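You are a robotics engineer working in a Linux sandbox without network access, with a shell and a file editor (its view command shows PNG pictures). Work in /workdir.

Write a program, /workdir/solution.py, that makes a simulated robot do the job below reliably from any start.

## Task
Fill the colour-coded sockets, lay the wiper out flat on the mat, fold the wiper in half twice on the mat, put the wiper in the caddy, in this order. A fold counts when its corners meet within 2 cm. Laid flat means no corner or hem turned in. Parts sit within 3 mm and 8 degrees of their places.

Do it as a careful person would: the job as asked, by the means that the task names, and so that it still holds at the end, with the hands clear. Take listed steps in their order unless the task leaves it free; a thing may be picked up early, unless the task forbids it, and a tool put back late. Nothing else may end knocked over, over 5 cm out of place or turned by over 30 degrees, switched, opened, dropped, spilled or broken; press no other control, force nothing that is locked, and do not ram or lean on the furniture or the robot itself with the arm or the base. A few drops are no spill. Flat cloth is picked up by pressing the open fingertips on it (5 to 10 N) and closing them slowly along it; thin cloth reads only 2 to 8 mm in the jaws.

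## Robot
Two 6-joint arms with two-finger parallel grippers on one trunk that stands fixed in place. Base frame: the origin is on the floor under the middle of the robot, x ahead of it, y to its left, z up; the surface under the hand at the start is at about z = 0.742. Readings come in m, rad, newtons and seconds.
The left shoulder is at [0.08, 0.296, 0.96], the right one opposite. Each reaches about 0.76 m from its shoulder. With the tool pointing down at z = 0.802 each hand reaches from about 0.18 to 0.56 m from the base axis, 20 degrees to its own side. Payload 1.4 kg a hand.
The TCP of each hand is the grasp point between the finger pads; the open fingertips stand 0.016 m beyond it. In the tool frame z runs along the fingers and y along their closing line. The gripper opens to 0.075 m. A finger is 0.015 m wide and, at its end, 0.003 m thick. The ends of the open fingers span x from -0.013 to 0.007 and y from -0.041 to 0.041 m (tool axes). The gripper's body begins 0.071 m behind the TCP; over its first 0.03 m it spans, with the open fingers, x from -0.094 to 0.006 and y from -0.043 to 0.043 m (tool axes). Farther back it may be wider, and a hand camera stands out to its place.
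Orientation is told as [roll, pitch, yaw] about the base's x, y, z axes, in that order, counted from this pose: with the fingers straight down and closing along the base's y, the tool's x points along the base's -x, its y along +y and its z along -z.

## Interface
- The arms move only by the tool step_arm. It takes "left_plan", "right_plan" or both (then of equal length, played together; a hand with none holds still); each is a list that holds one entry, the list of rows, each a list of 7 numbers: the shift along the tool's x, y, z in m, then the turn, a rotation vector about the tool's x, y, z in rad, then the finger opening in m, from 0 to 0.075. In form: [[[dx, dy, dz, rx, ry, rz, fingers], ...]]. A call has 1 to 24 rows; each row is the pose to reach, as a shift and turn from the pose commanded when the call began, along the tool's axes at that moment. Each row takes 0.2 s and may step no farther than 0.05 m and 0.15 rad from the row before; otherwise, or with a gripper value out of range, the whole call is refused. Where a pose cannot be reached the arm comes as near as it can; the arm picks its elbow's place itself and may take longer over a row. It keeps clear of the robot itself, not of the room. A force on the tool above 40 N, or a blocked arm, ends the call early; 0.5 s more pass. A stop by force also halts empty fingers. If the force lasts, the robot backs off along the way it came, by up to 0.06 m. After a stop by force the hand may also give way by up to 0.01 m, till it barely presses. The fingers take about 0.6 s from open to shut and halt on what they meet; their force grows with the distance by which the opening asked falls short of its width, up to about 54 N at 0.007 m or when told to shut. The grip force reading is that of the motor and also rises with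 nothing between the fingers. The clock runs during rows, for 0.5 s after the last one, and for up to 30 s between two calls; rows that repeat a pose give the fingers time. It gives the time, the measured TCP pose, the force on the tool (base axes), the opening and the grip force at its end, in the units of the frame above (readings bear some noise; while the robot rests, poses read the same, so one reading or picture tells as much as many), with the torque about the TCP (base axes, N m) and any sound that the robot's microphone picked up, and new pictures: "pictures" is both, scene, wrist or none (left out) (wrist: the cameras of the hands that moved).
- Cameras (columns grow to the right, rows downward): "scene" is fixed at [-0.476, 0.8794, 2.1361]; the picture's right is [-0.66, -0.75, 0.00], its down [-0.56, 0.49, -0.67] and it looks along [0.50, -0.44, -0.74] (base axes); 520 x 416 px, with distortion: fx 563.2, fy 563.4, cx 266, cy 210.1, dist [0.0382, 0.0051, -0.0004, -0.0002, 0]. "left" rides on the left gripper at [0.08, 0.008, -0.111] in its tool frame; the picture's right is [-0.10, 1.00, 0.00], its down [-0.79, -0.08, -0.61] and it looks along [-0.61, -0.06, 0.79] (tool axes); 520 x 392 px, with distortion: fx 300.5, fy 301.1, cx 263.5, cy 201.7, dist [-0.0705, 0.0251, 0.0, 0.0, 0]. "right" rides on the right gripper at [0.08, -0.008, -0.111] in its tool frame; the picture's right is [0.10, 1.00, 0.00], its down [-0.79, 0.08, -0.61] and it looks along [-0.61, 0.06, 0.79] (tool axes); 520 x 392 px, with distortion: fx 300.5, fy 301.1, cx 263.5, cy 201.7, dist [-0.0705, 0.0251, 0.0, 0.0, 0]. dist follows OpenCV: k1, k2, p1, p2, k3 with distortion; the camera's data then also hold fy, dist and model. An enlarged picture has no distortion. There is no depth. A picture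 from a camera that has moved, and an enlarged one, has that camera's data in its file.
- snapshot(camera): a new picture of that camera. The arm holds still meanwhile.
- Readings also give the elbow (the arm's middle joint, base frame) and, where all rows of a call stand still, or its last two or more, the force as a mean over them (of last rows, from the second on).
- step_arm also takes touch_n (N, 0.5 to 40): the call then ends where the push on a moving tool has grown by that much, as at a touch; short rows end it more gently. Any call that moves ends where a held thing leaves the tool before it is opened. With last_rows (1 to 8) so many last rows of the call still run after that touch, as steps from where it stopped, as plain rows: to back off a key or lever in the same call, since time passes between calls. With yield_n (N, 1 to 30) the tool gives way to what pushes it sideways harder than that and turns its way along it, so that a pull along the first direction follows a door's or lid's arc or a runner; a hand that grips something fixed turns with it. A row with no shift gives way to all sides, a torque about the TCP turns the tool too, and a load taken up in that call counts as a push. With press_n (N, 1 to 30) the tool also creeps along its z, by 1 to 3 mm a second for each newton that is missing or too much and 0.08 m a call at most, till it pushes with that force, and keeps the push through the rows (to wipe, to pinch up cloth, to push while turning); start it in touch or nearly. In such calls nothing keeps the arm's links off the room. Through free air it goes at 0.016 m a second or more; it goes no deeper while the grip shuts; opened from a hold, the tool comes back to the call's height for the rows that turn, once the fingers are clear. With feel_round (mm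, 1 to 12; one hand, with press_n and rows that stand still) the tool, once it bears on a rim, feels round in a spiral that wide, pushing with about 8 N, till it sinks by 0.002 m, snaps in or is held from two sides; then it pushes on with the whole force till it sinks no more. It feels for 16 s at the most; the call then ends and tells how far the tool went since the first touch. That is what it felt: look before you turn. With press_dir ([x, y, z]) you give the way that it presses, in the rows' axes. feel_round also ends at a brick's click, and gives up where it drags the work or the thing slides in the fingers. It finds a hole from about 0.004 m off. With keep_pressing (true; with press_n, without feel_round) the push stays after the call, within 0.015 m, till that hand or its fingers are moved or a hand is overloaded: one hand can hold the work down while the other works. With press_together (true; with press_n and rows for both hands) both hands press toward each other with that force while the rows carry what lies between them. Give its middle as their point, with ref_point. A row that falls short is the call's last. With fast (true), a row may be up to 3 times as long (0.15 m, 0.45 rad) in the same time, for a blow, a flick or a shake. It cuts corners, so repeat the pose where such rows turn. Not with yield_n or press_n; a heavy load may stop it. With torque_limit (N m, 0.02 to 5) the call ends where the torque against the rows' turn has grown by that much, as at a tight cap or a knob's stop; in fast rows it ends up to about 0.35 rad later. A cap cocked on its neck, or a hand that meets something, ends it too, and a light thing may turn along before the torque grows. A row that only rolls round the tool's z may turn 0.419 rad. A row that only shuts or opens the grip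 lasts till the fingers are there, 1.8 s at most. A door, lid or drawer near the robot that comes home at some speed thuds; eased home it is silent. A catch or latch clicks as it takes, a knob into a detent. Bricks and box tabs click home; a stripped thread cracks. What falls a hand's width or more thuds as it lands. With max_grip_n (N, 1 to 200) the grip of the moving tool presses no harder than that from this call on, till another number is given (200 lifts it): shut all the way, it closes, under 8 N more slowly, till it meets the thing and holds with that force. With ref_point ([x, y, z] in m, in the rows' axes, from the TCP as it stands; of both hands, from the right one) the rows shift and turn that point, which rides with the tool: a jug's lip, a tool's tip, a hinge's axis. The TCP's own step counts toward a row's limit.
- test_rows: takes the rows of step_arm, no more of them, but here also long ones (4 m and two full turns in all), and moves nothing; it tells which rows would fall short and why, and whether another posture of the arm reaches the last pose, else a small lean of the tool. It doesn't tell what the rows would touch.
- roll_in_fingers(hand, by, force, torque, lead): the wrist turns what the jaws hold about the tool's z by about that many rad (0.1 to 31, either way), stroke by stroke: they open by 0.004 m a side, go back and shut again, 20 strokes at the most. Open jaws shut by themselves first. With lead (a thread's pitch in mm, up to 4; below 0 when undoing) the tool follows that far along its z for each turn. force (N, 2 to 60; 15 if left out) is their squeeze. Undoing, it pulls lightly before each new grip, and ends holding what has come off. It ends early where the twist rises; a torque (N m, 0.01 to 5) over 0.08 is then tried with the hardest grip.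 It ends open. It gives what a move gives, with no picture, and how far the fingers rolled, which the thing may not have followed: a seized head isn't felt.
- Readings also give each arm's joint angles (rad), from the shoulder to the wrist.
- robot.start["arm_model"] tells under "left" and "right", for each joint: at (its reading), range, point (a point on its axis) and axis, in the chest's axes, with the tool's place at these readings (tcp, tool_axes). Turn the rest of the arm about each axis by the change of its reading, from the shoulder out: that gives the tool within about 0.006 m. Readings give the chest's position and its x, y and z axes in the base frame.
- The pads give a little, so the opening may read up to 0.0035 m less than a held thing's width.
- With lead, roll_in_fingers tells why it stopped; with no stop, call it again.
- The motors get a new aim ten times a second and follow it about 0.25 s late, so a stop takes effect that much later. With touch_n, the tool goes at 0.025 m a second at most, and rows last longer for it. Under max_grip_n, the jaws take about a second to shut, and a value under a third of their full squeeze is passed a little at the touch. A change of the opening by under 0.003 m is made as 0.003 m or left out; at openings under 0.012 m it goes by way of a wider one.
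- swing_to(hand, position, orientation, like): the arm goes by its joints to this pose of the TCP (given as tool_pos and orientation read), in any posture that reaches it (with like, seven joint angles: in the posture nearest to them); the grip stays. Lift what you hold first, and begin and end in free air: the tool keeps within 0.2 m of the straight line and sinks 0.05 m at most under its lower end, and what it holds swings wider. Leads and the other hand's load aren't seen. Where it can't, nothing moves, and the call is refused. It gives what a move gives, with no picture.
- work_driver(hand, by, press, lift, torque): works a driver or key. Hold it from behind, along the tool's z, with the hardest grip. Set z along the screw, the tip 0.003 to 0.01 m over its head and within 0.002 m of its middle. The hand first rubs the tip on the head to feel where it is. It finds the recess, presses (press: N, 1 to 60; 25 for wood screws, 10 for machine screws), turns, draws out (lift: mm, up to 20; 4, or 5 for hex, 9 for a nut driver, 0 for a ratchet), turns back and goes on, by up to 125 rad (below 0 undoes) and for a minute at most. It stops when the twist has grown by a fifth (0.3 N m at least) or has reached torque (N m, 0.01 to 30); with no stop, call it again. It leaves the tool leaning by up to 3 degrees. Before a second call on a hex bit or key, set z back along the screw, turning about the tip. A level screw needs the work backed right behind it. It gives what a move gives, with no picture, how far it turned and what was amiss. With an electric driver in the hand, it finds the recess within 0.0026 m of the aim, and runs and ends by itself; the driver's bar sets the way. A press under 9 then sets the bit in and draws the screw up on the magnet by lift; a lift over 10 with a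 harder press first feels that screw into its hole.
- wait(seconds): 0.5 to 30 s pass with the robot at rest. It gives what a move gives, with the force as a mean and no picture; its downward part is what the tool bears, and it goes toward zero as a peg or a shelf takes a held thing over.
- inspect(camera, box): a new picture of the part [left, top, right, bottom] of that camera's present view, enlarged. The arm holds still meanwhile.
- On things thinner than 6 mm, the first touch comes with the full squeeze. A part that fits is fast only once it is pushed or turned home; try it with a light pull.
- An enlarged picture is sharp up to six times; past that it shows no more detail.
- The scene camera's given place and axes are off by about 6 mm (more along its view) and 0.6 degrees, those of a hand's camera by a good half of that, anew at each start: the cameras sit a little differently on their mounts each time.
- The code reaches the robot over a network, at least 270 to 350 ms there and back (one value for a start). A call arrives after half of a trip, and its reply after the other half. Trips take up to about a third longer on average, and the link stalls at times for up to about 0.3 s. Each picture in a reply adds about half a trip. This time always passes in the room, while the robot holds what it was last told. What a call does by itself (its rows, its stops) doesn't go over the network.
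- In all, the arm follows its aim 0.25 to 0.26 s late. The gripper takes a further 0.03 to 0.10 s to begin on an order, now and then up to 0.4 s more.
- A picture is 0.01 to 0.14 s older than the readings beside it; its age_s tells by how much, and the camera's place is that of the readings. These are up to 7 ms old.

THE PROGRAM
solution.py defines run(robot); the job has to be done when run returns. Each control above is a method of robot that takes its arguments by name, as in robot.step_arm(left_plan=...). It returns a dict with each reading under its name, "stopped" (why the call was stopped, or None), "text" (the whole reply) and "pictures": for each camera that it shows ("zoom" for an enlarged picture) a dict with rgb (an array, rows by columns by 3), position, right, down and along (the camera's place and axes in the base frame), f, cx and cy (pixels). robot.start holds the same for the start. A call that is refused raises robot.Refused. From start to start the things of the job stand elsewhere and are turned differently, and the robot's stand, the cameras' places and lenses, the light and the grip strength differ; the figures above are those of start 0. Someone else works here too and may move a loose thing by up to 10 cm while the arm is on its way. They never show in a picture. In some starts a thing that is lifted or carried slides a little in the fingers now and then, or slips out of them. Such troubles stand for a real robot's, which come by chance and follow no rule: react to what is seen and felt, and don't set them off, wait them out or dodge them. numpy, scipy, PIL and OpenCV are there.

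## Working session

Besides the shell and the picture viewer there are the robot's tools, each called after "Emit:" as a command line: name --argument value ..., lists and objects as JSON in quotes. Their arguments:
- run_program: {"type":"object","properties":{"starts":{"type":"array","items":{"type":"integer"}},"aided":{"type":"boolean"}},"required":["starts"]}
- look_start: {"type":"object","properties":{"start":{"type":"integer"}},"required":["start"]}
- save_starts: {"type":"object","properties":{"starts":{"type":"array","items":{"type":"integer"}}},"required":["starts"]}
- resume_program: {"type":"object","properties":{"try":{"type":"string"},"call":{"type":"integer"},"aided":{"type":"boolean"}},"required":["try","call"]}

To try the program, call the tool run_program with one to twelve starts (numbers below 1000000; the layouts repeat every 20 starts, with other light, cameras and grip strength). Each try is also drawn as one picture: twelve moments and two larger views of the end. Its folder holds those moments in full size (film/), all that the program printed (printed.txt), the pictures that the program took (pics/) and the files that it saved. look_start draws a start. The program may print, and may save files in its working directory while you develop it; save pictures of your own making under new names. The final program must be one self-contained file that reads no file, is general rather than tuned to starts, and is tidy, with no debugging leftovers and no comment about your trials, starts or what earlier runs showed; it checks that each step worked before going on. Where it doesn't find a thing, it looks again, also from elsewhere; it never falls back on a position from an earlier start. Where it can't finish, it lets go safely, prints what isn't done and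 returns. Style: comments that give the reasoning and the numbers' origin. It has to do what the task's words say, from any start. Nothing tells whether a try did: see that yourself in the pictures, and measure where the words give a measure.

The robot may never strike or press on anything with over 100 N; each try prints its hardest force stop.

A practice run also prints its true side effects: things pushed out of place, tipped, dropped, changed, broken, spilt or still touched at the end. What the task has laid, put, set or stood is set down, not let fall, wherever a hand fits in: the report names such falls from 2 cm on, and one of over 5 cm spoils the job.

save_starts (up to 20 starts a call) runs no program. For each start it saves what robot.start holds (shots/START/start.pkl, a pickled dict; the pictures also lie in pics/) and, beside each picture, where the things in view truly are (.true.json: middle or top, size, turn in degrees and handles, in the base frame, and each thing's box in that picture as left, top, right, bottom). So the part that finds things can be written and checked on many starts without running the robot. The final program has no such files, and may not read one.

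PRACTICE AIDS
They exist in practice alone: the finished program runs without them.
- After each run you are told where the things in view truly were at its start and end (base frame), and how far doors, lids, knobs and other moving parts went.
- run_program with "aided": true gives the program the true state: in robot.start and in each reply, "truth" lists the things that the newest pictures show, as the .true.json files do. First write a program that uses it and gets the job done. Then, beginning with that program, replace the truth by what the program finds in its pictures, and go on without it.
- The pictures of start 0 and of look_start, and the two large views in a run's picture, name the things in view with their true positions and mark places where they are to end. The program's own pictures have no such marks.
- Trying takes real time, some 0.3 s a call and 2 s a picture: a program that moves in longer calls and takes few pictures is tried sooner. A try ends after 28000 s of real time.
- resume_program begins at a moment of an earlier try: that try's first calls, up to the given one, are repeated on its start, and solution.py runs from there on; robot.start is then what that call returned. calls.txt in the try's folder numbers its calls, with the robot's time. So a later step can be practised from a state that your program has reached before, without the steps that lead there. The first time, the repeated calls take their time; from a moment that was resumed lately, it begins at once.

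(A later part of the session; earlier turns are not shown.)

Emit:
run_program --starts '[112,113,114,115,116,117,118,119,120,121,122,123]'

```text
start 112: the program ran to its end; ended at 598 s after 360 calls; force stops 0; side effects: none; picture: runs/191_start112/film.png
truly, at the start (base frame, m): oil dropper middle [0.37, 0.428, 0.782], turned -7.0 degrees; tip brush middle [0.31, 0.383, 0.776], turned -170.0 degrees; green gauge middle [0.318, 0.448, 0.773], turned -103.0 degrees; red gauge middle [0.246, 0.38, 0.773], turned 104.0 degrees; wax stick middle [0.295, 0.314, 0.771], turned -47.0 degrees; wiper middle [0.513, -0.455, 0.741], its own corners [[0.334, -0.343, 0.742], [0.362, -0.609, 0.742], [0.698, -0.572, 0.741], [0.663, -0.296, 0.741]], 99% lying open; mat top [0.47, -0.07, 0.742], turned -90.0 degrees; caddy top [0.538, 0.275, 0.744], turned -90.0 degrees; caddy middle [0.51, 0.275, 0.752], turned -90.0 degrees
truly, at the end (base frame, m): oil dropper middle [0.378, 0.354, 0.786], turned 13.0 degrees; tip brush middle [0.379, 0.314, 0.78], turned -144.0 degrees; green gauge middle [0.378, 0.274, 0.776], turned -79.0 degrees; red gauge middle [0.378, 0.234, 0.776], turned 144.0 degrees; wax stick middle [0.378, 0.194, 0.774], turned -41.0 degrees; wiper middle [0.507, 0.274, 0.748], its own corners [[0.584, 0.212, 0.761], [0.585, 0.211, 0.745], [0.589, 0.212, 0.746], [0.589, 0.21, 0.758]], 25% lying open; mat top [0.47, -0.07, 0.742], turned -90.0 degrees; caddy top [0.538, 0.275, 0.744], turned -90.0 degrees; caddy middle [0.51, 0.275, 0.752], turned -90.0 degrees
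truly, parts that move: spares box lid flap turns from 90 (shut) to 0 (open) degrees: 0 at the start, 0 to 0 on the way, 0 at the end
done: the parts are in their sockets and the folded wiper is in the caddy

start 113: the program ran to its end; ended at 617 s after 393 calls; force stops 0; side effects: none; picture: runs/191_start113/film.png
truly, at the start (base frame, m): oil dropper middle [0.348, 0.388, 0.782], turned -39.0 degrees; tip brush middle [0.267, 0.164, 0.776], turned 2.0 degrees; green gauge middle [0.259, 0.267, 0.773], turned -45.0 degrees; red gauge middle [0.194, 0.119, 0.773], turned 40.0 degrees; wax stick middle [0.236, 0.429, 0.771], turned -58.0 degrees; wiper middle [0.437, -0.477, 0.742], its own corners [[0.231, -0.427, 0.742], [0.342, -0.67, 0.742], [0.649, -0.529, 0.741], [0.529, -0.279, 0.743]], 99% lying open; mat top [0.42, -0.12, 0.742], turned -90.0 degrees; caddy top [0.488, 0.225, 0.744], turned -90.0 degrees; caddy middle [0.46, 0.225, 0.752], turned -90.0 degrees
truly, at the end (base frame, m): oil dropper middle [0.328, 0.304, 0.786], turned -10.0 degrees; tip brush middle [0.328, 0.264, 0.78], turned -35.0 degrees; green gauge middle [0.327, 0.225, 0.776], turned -69.0 degrees; red gauge middle [0.328, 0.184, 0.776], turned 102.0 degrees; wax stick middle [0.328, 0.144, 0.774], turned -63.0 degrees; wiper middle [0.475, 0.228, 0.748], its own corners [[0.553, 0.164, 0.758], [0.552, 0.163, 0.745], [0.555, 0.163, 0.747], [0.555, 0.162, 0.757]], 26% lying open; mat top [0.42, -0.12, 0.742], turned -90.0 degrees; caddy top [0.488, 0.225, 0.744], turned -90.0 degrees; caddy middle [0.46, 0.225, 0.752], turned -90.0 degrees
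truly, parts that move: spares box lid flap turns from 90 (shut) to 0 (open) degrees: 0 at the start, 0 to 0 on the way, 0 at the end
trying again: the red gauge is no longer where it was
trying again: the red gauge is no longer where it was
done: the parts are in their sockets and the folded wiper is in the caddy

start 114: the program ran to its end; ended at 583 s after 350 calls; force stops 0; side effects: none; picture: runs/191_start114/film.png
truly, at the start (base frame, m): oil dropper middle [0.457, 0.541, 0.782], turned -83.0 degrees; tip brush middle [0.304, 0.335, 0.776], turned 121.0 degrees; green gauge middle [0.265, 0.554, 0.773], turned 172.0 degrees; red gauge middle [0.275, 0.235, 0.773], turned -110.0 degrees; wax stick middle [0.292, 0.286, 0.771], turned 85.0 degrees; wiper middle [0.488, -0.35, 0.742], its own corners [[0.297, -0.257, 0.742], [0.355, -0.518, 0.742], [0.685, -0.446, 0.741], [0.62, -0.176, 0.743]], 99% lying open; mat top [0.47, -0.02, 0.742], turned -90.0 degrees; caddy top [0.538, 0.325, 0.744], turned -90.0 degrees; caddy middle [0.51, 0.325, 0.752], turned -90.0 degrees; spares box lid flap middle [0.44, 0.905, 0.741], turned to 0.0 degrees (shut 90.0, open 0.0)
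truly, at the end (base frame, m): oil dropper middle [0.377, 0.405, 0.786], turned -54.0 degrees; tip brush middle [0.377, 0.365, 0.78], turned 141.0 degrees; green gauge middle [0.377, 0.325, 0.776], turned -177.0 degrees; red gauge middle [0.378, 0.285, 0.776], turned -83.0 degrees; wax stick middle [0.378, 0.244, 0.774], turned -155.0 degrees; wiper middle [0.525, 0.332, 0.748], its own corners [[0.604, 0.268, 0.757], [0.602, 0.264, 0.745], [0.603, 0.261, 0.747], [0.603, 0.264, 0.757]], 26% lying open; mat top [0.47, -0.02, 0.742], turned -90.0 degrees; caddy top [0.538, 0.325, 0.744], turned -90.0 degrees; caddy middle [0.51, 0.325, 0.752], turned -90.0 degrees
truly, parts that move: spares box lid flap turns from 90 (shut) to 0 (open) degrees: 0 at the start, 0 to 0 on the way, 0 at the end
done: the parts are in their sockets and the folded wiper is in the caddy

start 115: the program ran to its end; ended at 585 s after 358 calls; force stops 0; side effects: none; picture: runs/191_start115/film.png
truly, at the start (base frame, m): oil dropper middle [0.399, 0.428, 0.782], turned 24.0 degrees; tip brush middle [0.331, 0.428, 0.776], turned -46.0 degrees; green gauge middle [0.31, 0.304, 0.773], turned -88.0 degrees; red gauge middle [0.305, 0.19, 0.773], turned -80.0 degrees; wax stick middle [0.262, 0.303, 0.771], turned 6.0 degrees; wiper middle [0.42, -0.393, 0.742], its own corners [[0.221, -0.321, 0.742], [0.305, -0.575, 0.742], [0.626, -0.468, 0.741], [0.533, -0.205, 0.743]], 99% lying open; mat top [0.47, -0.07, 0.742], turned -90.0 degrees; caddy top [0.538, 0.275, 0.744], turned -90.0 degrees; caddy middle [0.51, 0.275, 0.752], turned -90.0 degrees
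truly, at the end (base frame, m): oil dropper middle [0.378, 0.354, 0.786], turned 52.0 degrees; tip brush middle [0.378, 0.315, 0.78], turned -14.0 degrees; green gauge middle [0.378, 0.274, 0.776], turned -102.0 degrees; red gauge middle [0.377, 0.235, 0.776], turned -53.0 degrees; wax stick middle [0.378, 0.194, 0.774], turned 22.0 degrees; wiper middle [0.517, 0.278, 0.748], its own corners [[0.599, 0.215, 0.754], [0.595, 0.214, 0.745], [0.598, 0.214, 0.747], [0.6, 0.212, 0.753]], 26% lying open; mat top [0.47, -0.07, 0.742], turned -90.0 degrees; caddy top [0.538, 0.275, 0.744], turned -90.0 degrees; caddy middle [0.51, 0.275, 0.752], turned -90.0 degrees
truly, parts that move: spares box lid flap turns from 90 (shut) to 0 (open) degrees: 0 at the start, 0 to 0 on the way, 0 at the end
trying again: the wax stick slipped from the fingers
done: the parts are in their sockets and the folded wiper is in the caddy

start 116: the program ran to its end; ended at 589 s after 351 calls; force stops 0; side effects: none; picture: runs/191_start116/film.png
truly, at the start (base frame, m): oil dropper middle [0.355, 0.349, 0.782], turned -24.0 degrees; tip brush middle [0.338, 0.209, 0.776], turned -52.0 degrees; green gauge middle [0.349, 0.287, 0.773], turned 39.0 degrees; red gauge middle [0.325, 0.49, 0.773], turned -51.0 degrees; wax stick middle [0.395, 0.424, 0.771], turned 179.0 degrees; wiper middle [0.516, -0.388, 0.742], its own corners [[0.324, -0.298, 0.742], [0.384, -0.558, 0.742], [0.713, -0.482, 0.741], [0.646, -0.212, 0.743]], 99% lying open; mat top [0.52, -0.07, 0.742], turned -90.0 degrees; caddy top [0.588, 0.275, 0.744], turned -90.0 degrees; caddy middle [0.56, 0.275, 0.752], turned -90.0 degrees
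truly, at the end (base frame, m): oil dropper middle [0.428, 0.354, 0.786], turned 6.0 degrees; tip brush middle [0.427, 0.315, 0.78], turned -24.0 degrees; green gauge middle [0.427, 0.274, 0.776], turned 25.0 degrees; wiper middle [0.561, 0.29, 0.748], its own corners [[0.645, 0.237, 0.76], [0.641, 0.228, 0.745], [0.644, 0.227, 0.747], [0.642, 0.231, 0.76]], 26% lying open; mat top [0.52, -0.07, 0.742], turned -90.0 degrees; caddy top [0.588, 0.275, 0.744], turned -90.0 degrees; caddy middle [0.56, 0.275, 0.752], turned -90.0 degrees
truly, parts that move: spares box lid flap turns from 90 (shut) to 0 (open) degrees: 0 at the start, 0 to 0 on the way, 0 at the end
done: the parts are in their sockets and the folded wiper is in the caddy

start 117: the program ran to its end; ended at 592 s after 355 calls; force stops 0; side effects: none; picture: runs/191_start117/film.png
truly, at the start (base frame, m): oil dropper middle [0.29, 0.194, 0.782], turned 59.0 degrees; tip brush middle [0.414, 0.497, 0.776], turned -77.0 degrees; green gauge middle [0.292, 0.372, 0.773], turned -7.0 degrees; red gauge middle [0.49, 0.452, 0.773], turned -22.0 degrees; wax stick middle [0.254, 0.414, 0.771], turned 46.0 degrees; wiper middle [0.43, -0.436, 0.741], its own corners [[0.224, -0.386, 0.742], [0.335, -0.629, 0.742], [0.642, -0.489, 0.741], [0.522, -0.238, 0.743]], 99% lying open; mat top [0.47, -0.07, 0.742], turned -90.0 degrees; caddy top [0.538, 0.275, 0.744], turned -90.0 degrees; caddy middle [0.51, 0.275, 0.752], turned -90.0 degrees
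truly, at the end (base frame, m): oil dropper middle [0.378, 0.355, 0.786], turned 89.0 degrees; tip brush middle [0.378, 0.314, 0.78], turned -51.0 degrees; green gauge middle [0.377, 0.274, 0.776], turned -21.0 degrees; red gauge middle [0.379, 0.234, 0.776], turned 14.0 degrees; wax stick middle [0.378, 0.194, 0.774], turned 35.0 degrees; wiper middle [0.506, 0.273, 0.748], its own corners [[0.586, 0.209, 0.76], [0.584, 0.211, 0.745], [0.588, 0.21, 0.747], [0.588, 0.208, 0.759]], 25% lying open; mat top [0.47, -0.07, 0.742], turned -90.0 degrees; caddy top [0.538, 0.275, 0.744], turned -90.0 degrees; caddy middle [0.51, 0.275, 0.752], turned -90.0 degrees
done: the parts are in their sockets and the folded wiper is in the caddy

start 118: the program ran to its end; ended at 618 s after 362 calls; force stops 0; side effects: none; picture: runs/191_start118/film.png
truly, at the start (base frame, m): oil dropper middle [0.517, 0.487, 0.782], turned 81.0 degrees; tip brush middle [0.409, 0.236, 0.776], turned 48.0 degrees; green gauge middle [0.445, 0.529, 0.773], turned 105.0 degrees; red gauge middle [0.455, 0.569, 0.773], turned 98.0 degrees; wax stick middle [0.373, 0.411, 0.771], turned -160.0 degrees; wiper middle [0.511, -0.372, 0.741], its own corners [[0.396, -0.195, 0.744], [0.309, -0.448, 0.739], [0.629, -0.556, 0.741], [0.714, -0.291, 0.741]], 99% lying open; mat top [0.57, -0.02, 0.742], turned -90.0 degrees; caddy top [0.638, 0.325, 0.744], turned -90.0 degrees
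truly, at the end (base frame, m): oil dropper middle [0.478, 0.405, 0.786], turned 179.0 degrees; tip brush middle [0.479, 0.364, 0.78], turned 64.0 degrees; green gauge middle [0.477, 0.324, 0.776], turned 90.0 degrees; red gauge middle [0.478, 0.284, 0.776], turned 58.0 degrees; wax stick middle [0.479, 0.245, 0.774], turned -165.0 degrees; wiper middle [0.606, 0.347, 0.748], its own corners [[0.684, 0.286, 0.759], [0.689, 0.284, 0.745], [0.69, 0.282, 0.747], [0.685, 0.283, 0.756]], 26% lying open; mat top [0.57, -0.02, 0.742], turned -90.0 degrees; caddy top [0.638, 0.325, 0.744], turned -90.0 degrees; caddy middle [0.61, 0.325, 0.752], turned -90.0 degrees
truly, parts that move: spares box lid flap turns from 90 (shut) to 0 (open) degrees: 0 at the start, 0 to 0 on the way, 0 at the end
done: the parts are in their sockets and the folded wiper is in the caddy

start 119: the program ran to its end; ended at 603 s after 359 calls; force stops 0; side effects: none; picture: runs/191_start119/film.png
truly, at the start (base frame, m): oil dropper middle [0.256, 0.283, 0.782], turned -114.0 degrees; tip brush middle [0.244, 0.187, 0.776], turned -59.0 degrees; green gauge middle [0.306, 0.443, 0.773], turned 87.0 degrees; red gauge middle [0.252, 0.375, 0.773], turned 92.0 degrees; wax stick middle [0.229, 0.452, 0.771], turned 92.0 degrees; wiper middle [0.401, -0.454, 0.741], its own corners [[0.279, -0.281, 0.742], [0.202, -0.537, 0.742], [0.527, -0.633, 0.741], [0.601, -0.365, 0.741]], 99% lying open; mat top [0.42, -0.07, 0.742], turned -90.0 degrees; caddy top [0.488, 0.275, 0.744], turned -90.0 degrees; caddy middle [0.46, 0.275, 0.752], turned -90.0 degrees
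truly, at the end (base frame, m): oil dropper middle [0.327, 0.355, 0.786], turned -85.0 degrees; tip brush middle [0.328, 0.315, 0.78], turned -38.0 degrees; green gauge middle [0.328, 0.274, 0.776], turned 73.0 degrees; red gauge middle [0.328, 0.234, 0.776], turned 131.0 degrees; wax stick middle [0.328, 0.194, 0.774], turned 88.0 degrees; wiper middle [0.475, 0.272, 0.748], its own corners [[0.554, 0.208, 0.754], [0.553, 0.206, 0.745], [0.556, 0.206, 0.746], [0.553, 0.204, 0.754]], 25% lying open; mat top [0.42, -0.07, 0.742], turned -90.0 degrees; caddy top [0.488, 0.275, 0.744], turned -90.0 degrees; caddy middle [0.46, 0.275, 0.752], turned -90.0 degrees
truly, parts that move: spares box lid flap turns from 90 (shut) to 0 (open) degrees: 0 at the start, 0 to 0 on the way, 0 at the end
done: the parts are in their sockets and the folded wiper is in the caddy

start 120: the program ran to its end; ended at 528 s after 314 calls; force stops 0; side effects: none; picture: runs/191_start120/film.png
truly, at the start (base frame, m): oil dropper middle [0.234, 0.334, 0.782], turned 131.0 degrees; tip brush middle [0.233, 0.413, 0.776], turned 118.0 degrees; green gauge middle [0.215, 0.179, 0.773], turned -56.0 degrees; red gauge middle [0.249, 0.243, 0.773], turned -59.0 degrees; wax stick middle [0.323, 0.478, 0.771], turned -139.0 degrees; wiper middle [0.451, -0.362, 0.742], its own corners [[0.273, -0.248, 0.744], [0.298, -0.513, 0.742], [0.634, -0.481, 0.741], [0.603, -0.205, 0.743]], 99% lying open; mat top [0.42, -0.07, 0.742], turned -90.0 degrees; caddy top [0.488, 0.275, 0.744], turned -90.0 degrees; caddy middle [0.46, 0.275, 0.752], turned -90.0 degrees
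truly, at the end (base frame, m): oil dropper middle [0.327, 0.355, 0.786], turned 160.0 degrees; tip brush middle [0.327, 0.315, 0.78], turned 139.0 degrees; green gauge middle [0.327, 0.275, 0.776], turned -79.0 degrees; red gauge middle [0.327, 0.234, 0.776], turned -30.0 degrees; wax stick middle [0.328, 0.194, 0.774], turned -145.0 degrees; wiper middle [0.475, 0.285, 0.748], its own corners [[0.552, 0.221, 0.757], [0.552, 0.219, 0.745], [0.556, 0.219, 0.746], [0.551, 0.217, 0.758]], 26% lying open; mat top [0.42, -0.07, 0.742], turned -90.0 degrees; caddy top [0.488, 0.275, 0.744], turned -90.0 degrees; caddy middle [0.46, 0.275, 0.752], turned -90.0 degrees
done: the parts are in their sockets and the folded wiper is in the caddy

start 121: the program ran to its end; ended at 655 s after 389 calls; force stops 0; side effects: none; picture: runs/191_start121/film.png
truly, at the start (base frame, m): oil dropper middle [0.465, 0.4, 0.782], turned 36.0 degrees; tip brush middle [0.326, 0.24, 0.776], turned -17.0 degrees; green gauge middle [0.323, 0.188, 0.773], turned 18.0 degrees; red gauge middle [0.337, 0.142, 0.773], turned 11.0 degrees; wax stick middle [0.364, 0.359, 0.771], turned 67.0 degrees; wiper middle [0.492, -0.408, 0.742], its own corners [[0.289, -0.349, 0.742], [0.388, -0.596, 0.742], [0.702, -0.47, 0.741], [0.594, -0.214, 0.743]], 99% lying open; mat top [0.52, -0.12, 0.742], turned -90.0 degrees; caddy top [0.588, 0.225, 0.744], turned -90.0 degrees; caddy middle [0.56, 0.225, 0.752], turned -90.0 degrees
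truly, at the end (base frame, m): oil dropper middle [0.428, 0.305, 0.786], turned 66.0 degrees; tip brush middle [0.428, 0.264, 0.78], turned 10.0 degrees; green gauge middle [0.428, 0.225, 0.776], turned 74.0 degrees; red gauge middle [0.428, 0.184, 0.776], turned 87.0 degrees; wax stick middle [0.428, 0.144, 0.774], turned 96.0 degrees; wiper middle [0.565, 0.215, 0.748], its own corners [[0.646, 0.154, 0.755], [0.642, 0.151, 0.745], [0.644, 0.151, 0.746], [0.642, 0.151, 0.759]], 25% lying open; mat top [0.52, -0.12, 0.742], turned -90.0 degrees; caddy top [0.588, 0.225, 0.744], turned -90.0 degrees; caddy middle [0.56, 0.225, 0.752], turned -90.0 degrees
truly, parts that move: spares box lid flap turns from 90 (shut) to 0 (open) degrees: 0 at the start, 0 to 0 on the way, 0 at the end
trying again: the wax stick slipped from the fingers
done: the parts are in their sockets and the folded wiper is in the caddy

start 122: the program ran to its end; ended at 535 s after 326 calls; force stops 0; side effects: none; picture: runs/191_start122/film.png
truly, at the start (base frame, m): oil dropper middle [0.315, 0.266, 0.782], turned 121.0 degrees; tip brush middle [0.323, 0.36, 0.776], turned 10.0 degrees; green gauge middle [0.486, 0.575, 0.773], turned -155.0 degrees; red gauge middle [0.439, 0.475, 0.773], turned -120.0 degrees; wax stick middle [0.318, 0.498, 0.771], turned -19.0 degrees; wiper middle [0.516, -0.319, 0.742], its own corners [[0.347, -0.192, 0.744], [0.351, -0.458, 0.742], [0.689, -0.453, 0.741], [0.68, -0.175, 0.743]], 100% lying open; mat top [0.52, -0.02, 0.742], turned -90.0 degrees; caddy top [0.588, 0.325, 0.744], turned -90.0 degrees; caddy middle [0.56, 0.325, 0.752], turned -90.0 degrees
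truly, at the end (base frame, m): oil dropper middle [0.428, 0.405, 0.786], turned 150.0 degrees; tip brush middle [0.427, 0.364, 0.78], turned 30.0 degrees; green gauge middle [0.428, 0.325, 0.776], turned -90.0 degrees; red gauge middle [0.428, 0.285, 0.776], turned -90.0 degrees; wax stick middle [0.428, 0.244, 0.774], turned -25.0 degrees; wiper middle [0.568, 0.326, 0.748], its own corners [[0.653, 0.27, 0.755], [0.65, 0.264, 0.745], [0.652, 0.265, 0.747], [0.652, 0.266, 0.756]], 26% lying open; mat top [0.52, -0.02, 0.742], turned -90.0 degrees; caddy top [0.588, 0.325, 0.744], turned -90.0 degrees; caddy middle [0.56, 0.325, 0.752], turned -90.0 degrees
truly, parts that move: spares box lid flap turns from 90 (shut) to 0 (open) degrees: 0 at the start, 0 to 0 on the way, 0 at the end; spares box lid turns from 90 (shut) to 0 (open) degrees: 0 at the start, 0 to 0 on the way, 0 at the end; spares box left lid wing turns from 90 (shut) to 0 (open) degrees: 0 at the start, 0 to 0 on the way, 0 at the end
done: the parts are in their sockets and the folded wiper is in the caddy

start 123: the program ran to its end; ended at 575 s after 353 calls; force stops 0; side effects: none; picture: runs/191_start123/film.png
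truly, at the start (base frame, m): oil dropper middle [0.399, 0.446, 0.782], turned 173.0 degrees; tip brush middle [0.348, 0.194, 0.776], turned 4.0 degrees; green gauge middle [0.309, 0.132, 0.773], turned 69.0 degrees; red gauge middle [0.306, 0.184, 0.773], turned 43.0 degrees; wax stick middle [0.375, 0.376, 0.771], turned 80.0 degrees; wiper middle [0.464, -0.507, 0.741], its own corners [[0.256, -0.465, 0.739], [0.374, -0.699, 0.745], [0.678, -0.553, 0.741], [0.549, -0.306, 0.743]], 99% lying open; mat top [0.52, -0.12, 0.742], turned -90.0 degrees; caddy top [0.588, 0.225, 0.744], turned -90.0 degrees; caddy middle [0.56, 0.225, 0.752], turned -90.0 degrees
truly, at the end (base frame, m): oil dropper middle [0.428, 0.304, 0.786], turned -158.0 degrees; tip brush middle [0.428, 0.264, 0.78], turned 25.0 degrees; green gauge middle [0.428, 0.224, 0.776], turned 44.0 degrees; wax stick middle [0.428, 0.144, 0.774], turned 87.0 degrees; wiper middle [0.553, 0.226, 0.748], its own corners [[0.628, 0.164, 0.759], [0.63, 0.156, 0.745], [0.632, 0.155, 0.747], [0.627, 0.158, 0.76]], 26% lying open; mat top [0.52, -0.12, 0.742], turned -90.0 degrees; caddy top [0.588, 0.225, 0.744], turned -90.0 degrees; caddy middle [0.56, 0.225, 0.752], turned -90.0 degrees
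truly, parts that move: spares box lid flap turns from 90 (shut) to 0 (open) degrees: 0 at the start, 0 to 0 on the way, 0 at the end
done: the parts are in their sockets and the folded wiper is in the caddy
```

```bash
cd /workdir && cp solution.py tmp/final_v2.py && cat > corners2.py <<'E'
import numpy as np
C={112:[[0.584, 0.212, 0.761], [0.585, 0.211, 0.745], [0.589, 0.212, 0.746], [0.589, 0.21, 0.758]],
113:[[0.553, 0.164, 0.758], [0.552, 0.163, 0.745], [0.555, 0.163, 0.747], [0.555, 0.162, 0.757]],
114:[[0.604, 0.268, 0.757], [0.602, 0.264, 0.745], [0.603, 0.261, 0.747], [0.603, 0.264, 0.757]],
115:[[0.599, 0.215, 0.754], [0.595, 0.214, 0.745], [0.598, 0.214, 0.747], [0.6, 0.212, 0.753]],
116:[[0.645, 0.237, 0.76], [0.641, 0.228, 0.745], [0.644, 0.227, 0.747], [0.642, 0.231, 0.76]],
117:[[0.586, 0.209, 0.76], [0.584, 0.211, 0.745], [0.588, 0.21, 0.747], [0.588, 0.208, 0.759]],
118:[[0.684, 0.286, 0.759], [0.689, 0.284, 0.745], [0.69, 0.282, 0.747], [0.685, 0.283, 0.756]],
119:[[0.554, 0.208, 0.754], [0.553, 0.206, 0.745], [0.556, 0.206, 0.746], [0.553, 0.204, 0.754]],
120:[[0.552, 0.221, 0.757], [0.552, 0.219, 0.745], [0.556, 0.219, 0.746], [0.551, 0.217, 0.758]],
121:[[0.646, 0.154, 0.755], [0.642, 0.151, 0.745], [0.644, 0.151, 0.746], [0.642, 0.151, 0.759]],
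122:[[0.653, 0.27, 0.755], [0.65, 0.264, 0.745], [0.652, 0.265, 0.747], [0.652, 0.266, 0.756]],
123:[[0.628, 0.164, 0.759], [0.63, 0.156, 0.745], [0.632, 0.155, 0.747], [0.627, 0.158, 0.76]]}
for k,c in C.items():
    c=np.array(c)*1000; d=np.linalg.norm(c[:,None]-c,axis=-1); d2=np.linalg.norm((c[:,None]-c)[...,:2],axis=-1)
    print(k,'3D max %.1f  plan max %.1f'%(d.max(),d2.max()))
E
python corners2.py; ls runs/191_start116 runs/191_start116/film
```

```text
112 3D max 16.1  plan max 5.4
113 3D max 13.1  plan max 3.2
114 3D max 12.8  plan max 7.1
115 3D max 9.9  plan max 5.4
116 3D max 17.9  plan max 10.0
117 3D max 15.3  plan max 5.0
118 3D max 15.0  plan max 7.2
119 3D max 9.3  plan max 4.1
120 3D max 13.2  plan max 5.4
121 3D max 14.0  plan max 5.0
122 3D max 12.0  plan max 6.7
123 3D max 16.2  plan max 9.8
runs/191_start116:
calls.txt
film
film.png
pics
printed.txt
solution.py

runs/191_start116/film:
00_0s.png
01_23s.png
02_48s.png
03_86s.png
04_110s.png
05_140s.png
06_178s.png
07_221s.png
08_276s.png
09_388s.png
10_478s.png
11_589s.png
```

View /workdir/runs/191_start116/film.png

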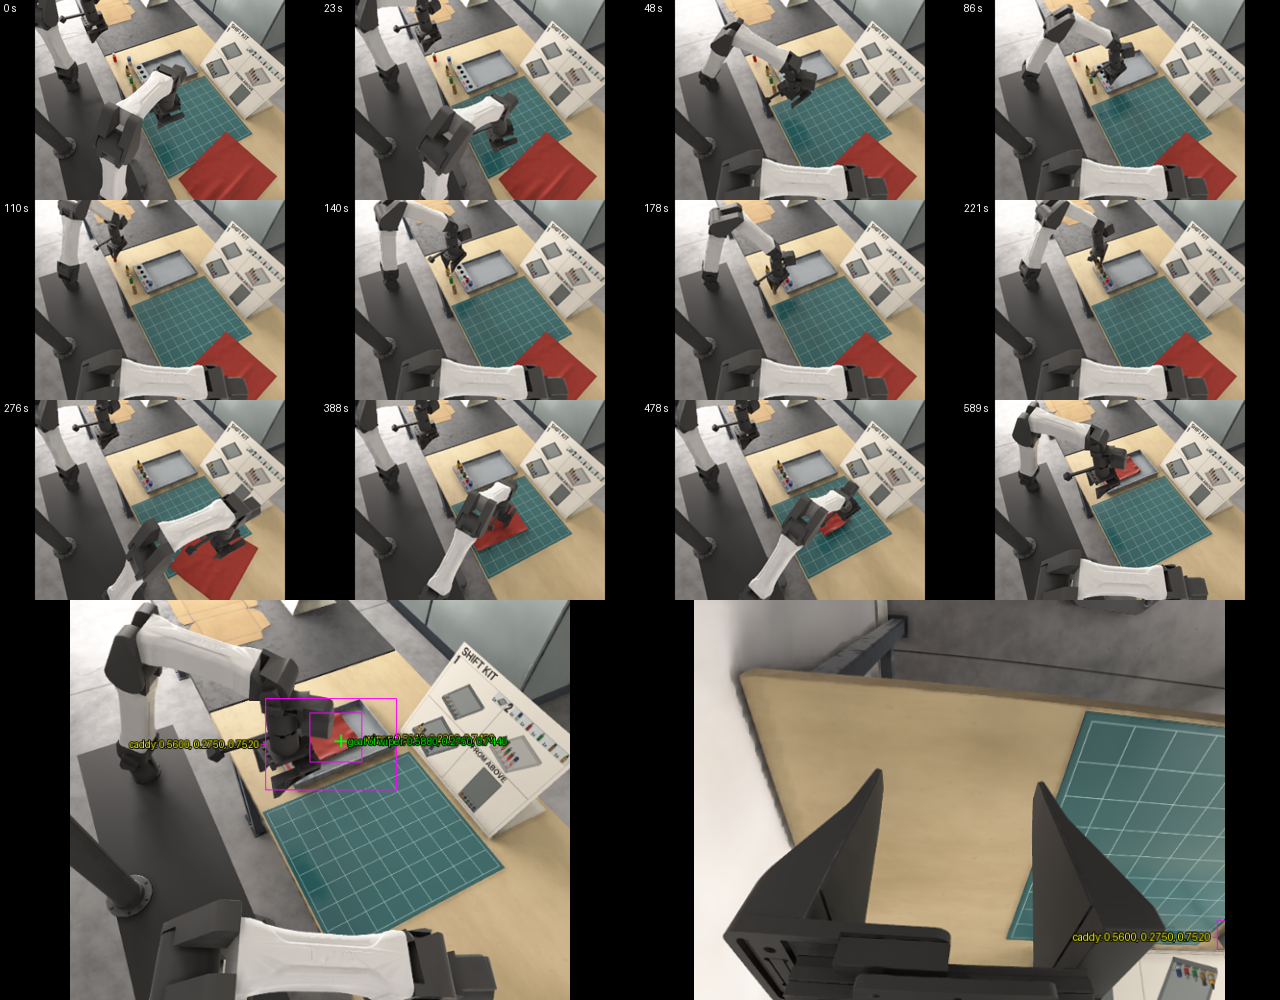

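```bash
cd /workdir && ls runs/191_start116/pics | tail -30; ls runs/191_start123/pics | tail -14; cat sheet.py
```

```text
336_right.json
336_right.png
338_right.json
338_right.png
345_right.json
345_right.png
354_right.json
354_right.png
356_left.json
356_left.png
358_left.json
358_left.png
360_left.json
360_left.png
363_right.json
363_right.png
372_right.json
372_right.png
375_left.json
375_left.png
385_left.json
385_left.png
387_left.json
387_left.png
389_left.json
389_left.png
391_left.json
391_left.png
394_left.json
394_left.png
375_right.json
375_right.png
378_left.json
378_left.png
388_left.json
388_left.png
390_left.json
390_left.png
392_left.json
392_left.png
394_left.json
394_left.png
396_left.json
396_left.png
import sys,cv2,glob,numpy as np,os
def sheet(files,out,cols=3,w=520):
    ims=[]
    for f in files:
        im=cv2.imread(f); im=cv2.resize(im,(w,int(w*392/520)),interpolation=cv2.INTER_AREA); cv2.putText(im,f.split('start')[-1].replace('/pics/',' '),(4,14),0,0.5,(0,255,255),1); ims.append(im)
    while len(ims)%cols: ims.append(np.zeros_like(ims[0]))
    cv2.imwrite(out,np.vstack([np.hstack(ims[i:i+cols]) for i in range(0,len(ims),cols)]))
if __name__=='__main__':
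    d=sys.argv[1]; a,b=int(sys.argv[2]),int(sys.argv[3])
    fs=sorted(f for f in glob.glob(d+'/pics/*.png'))
    sheet(fs[a:b or None],'tmp/sheet.png',3)
```

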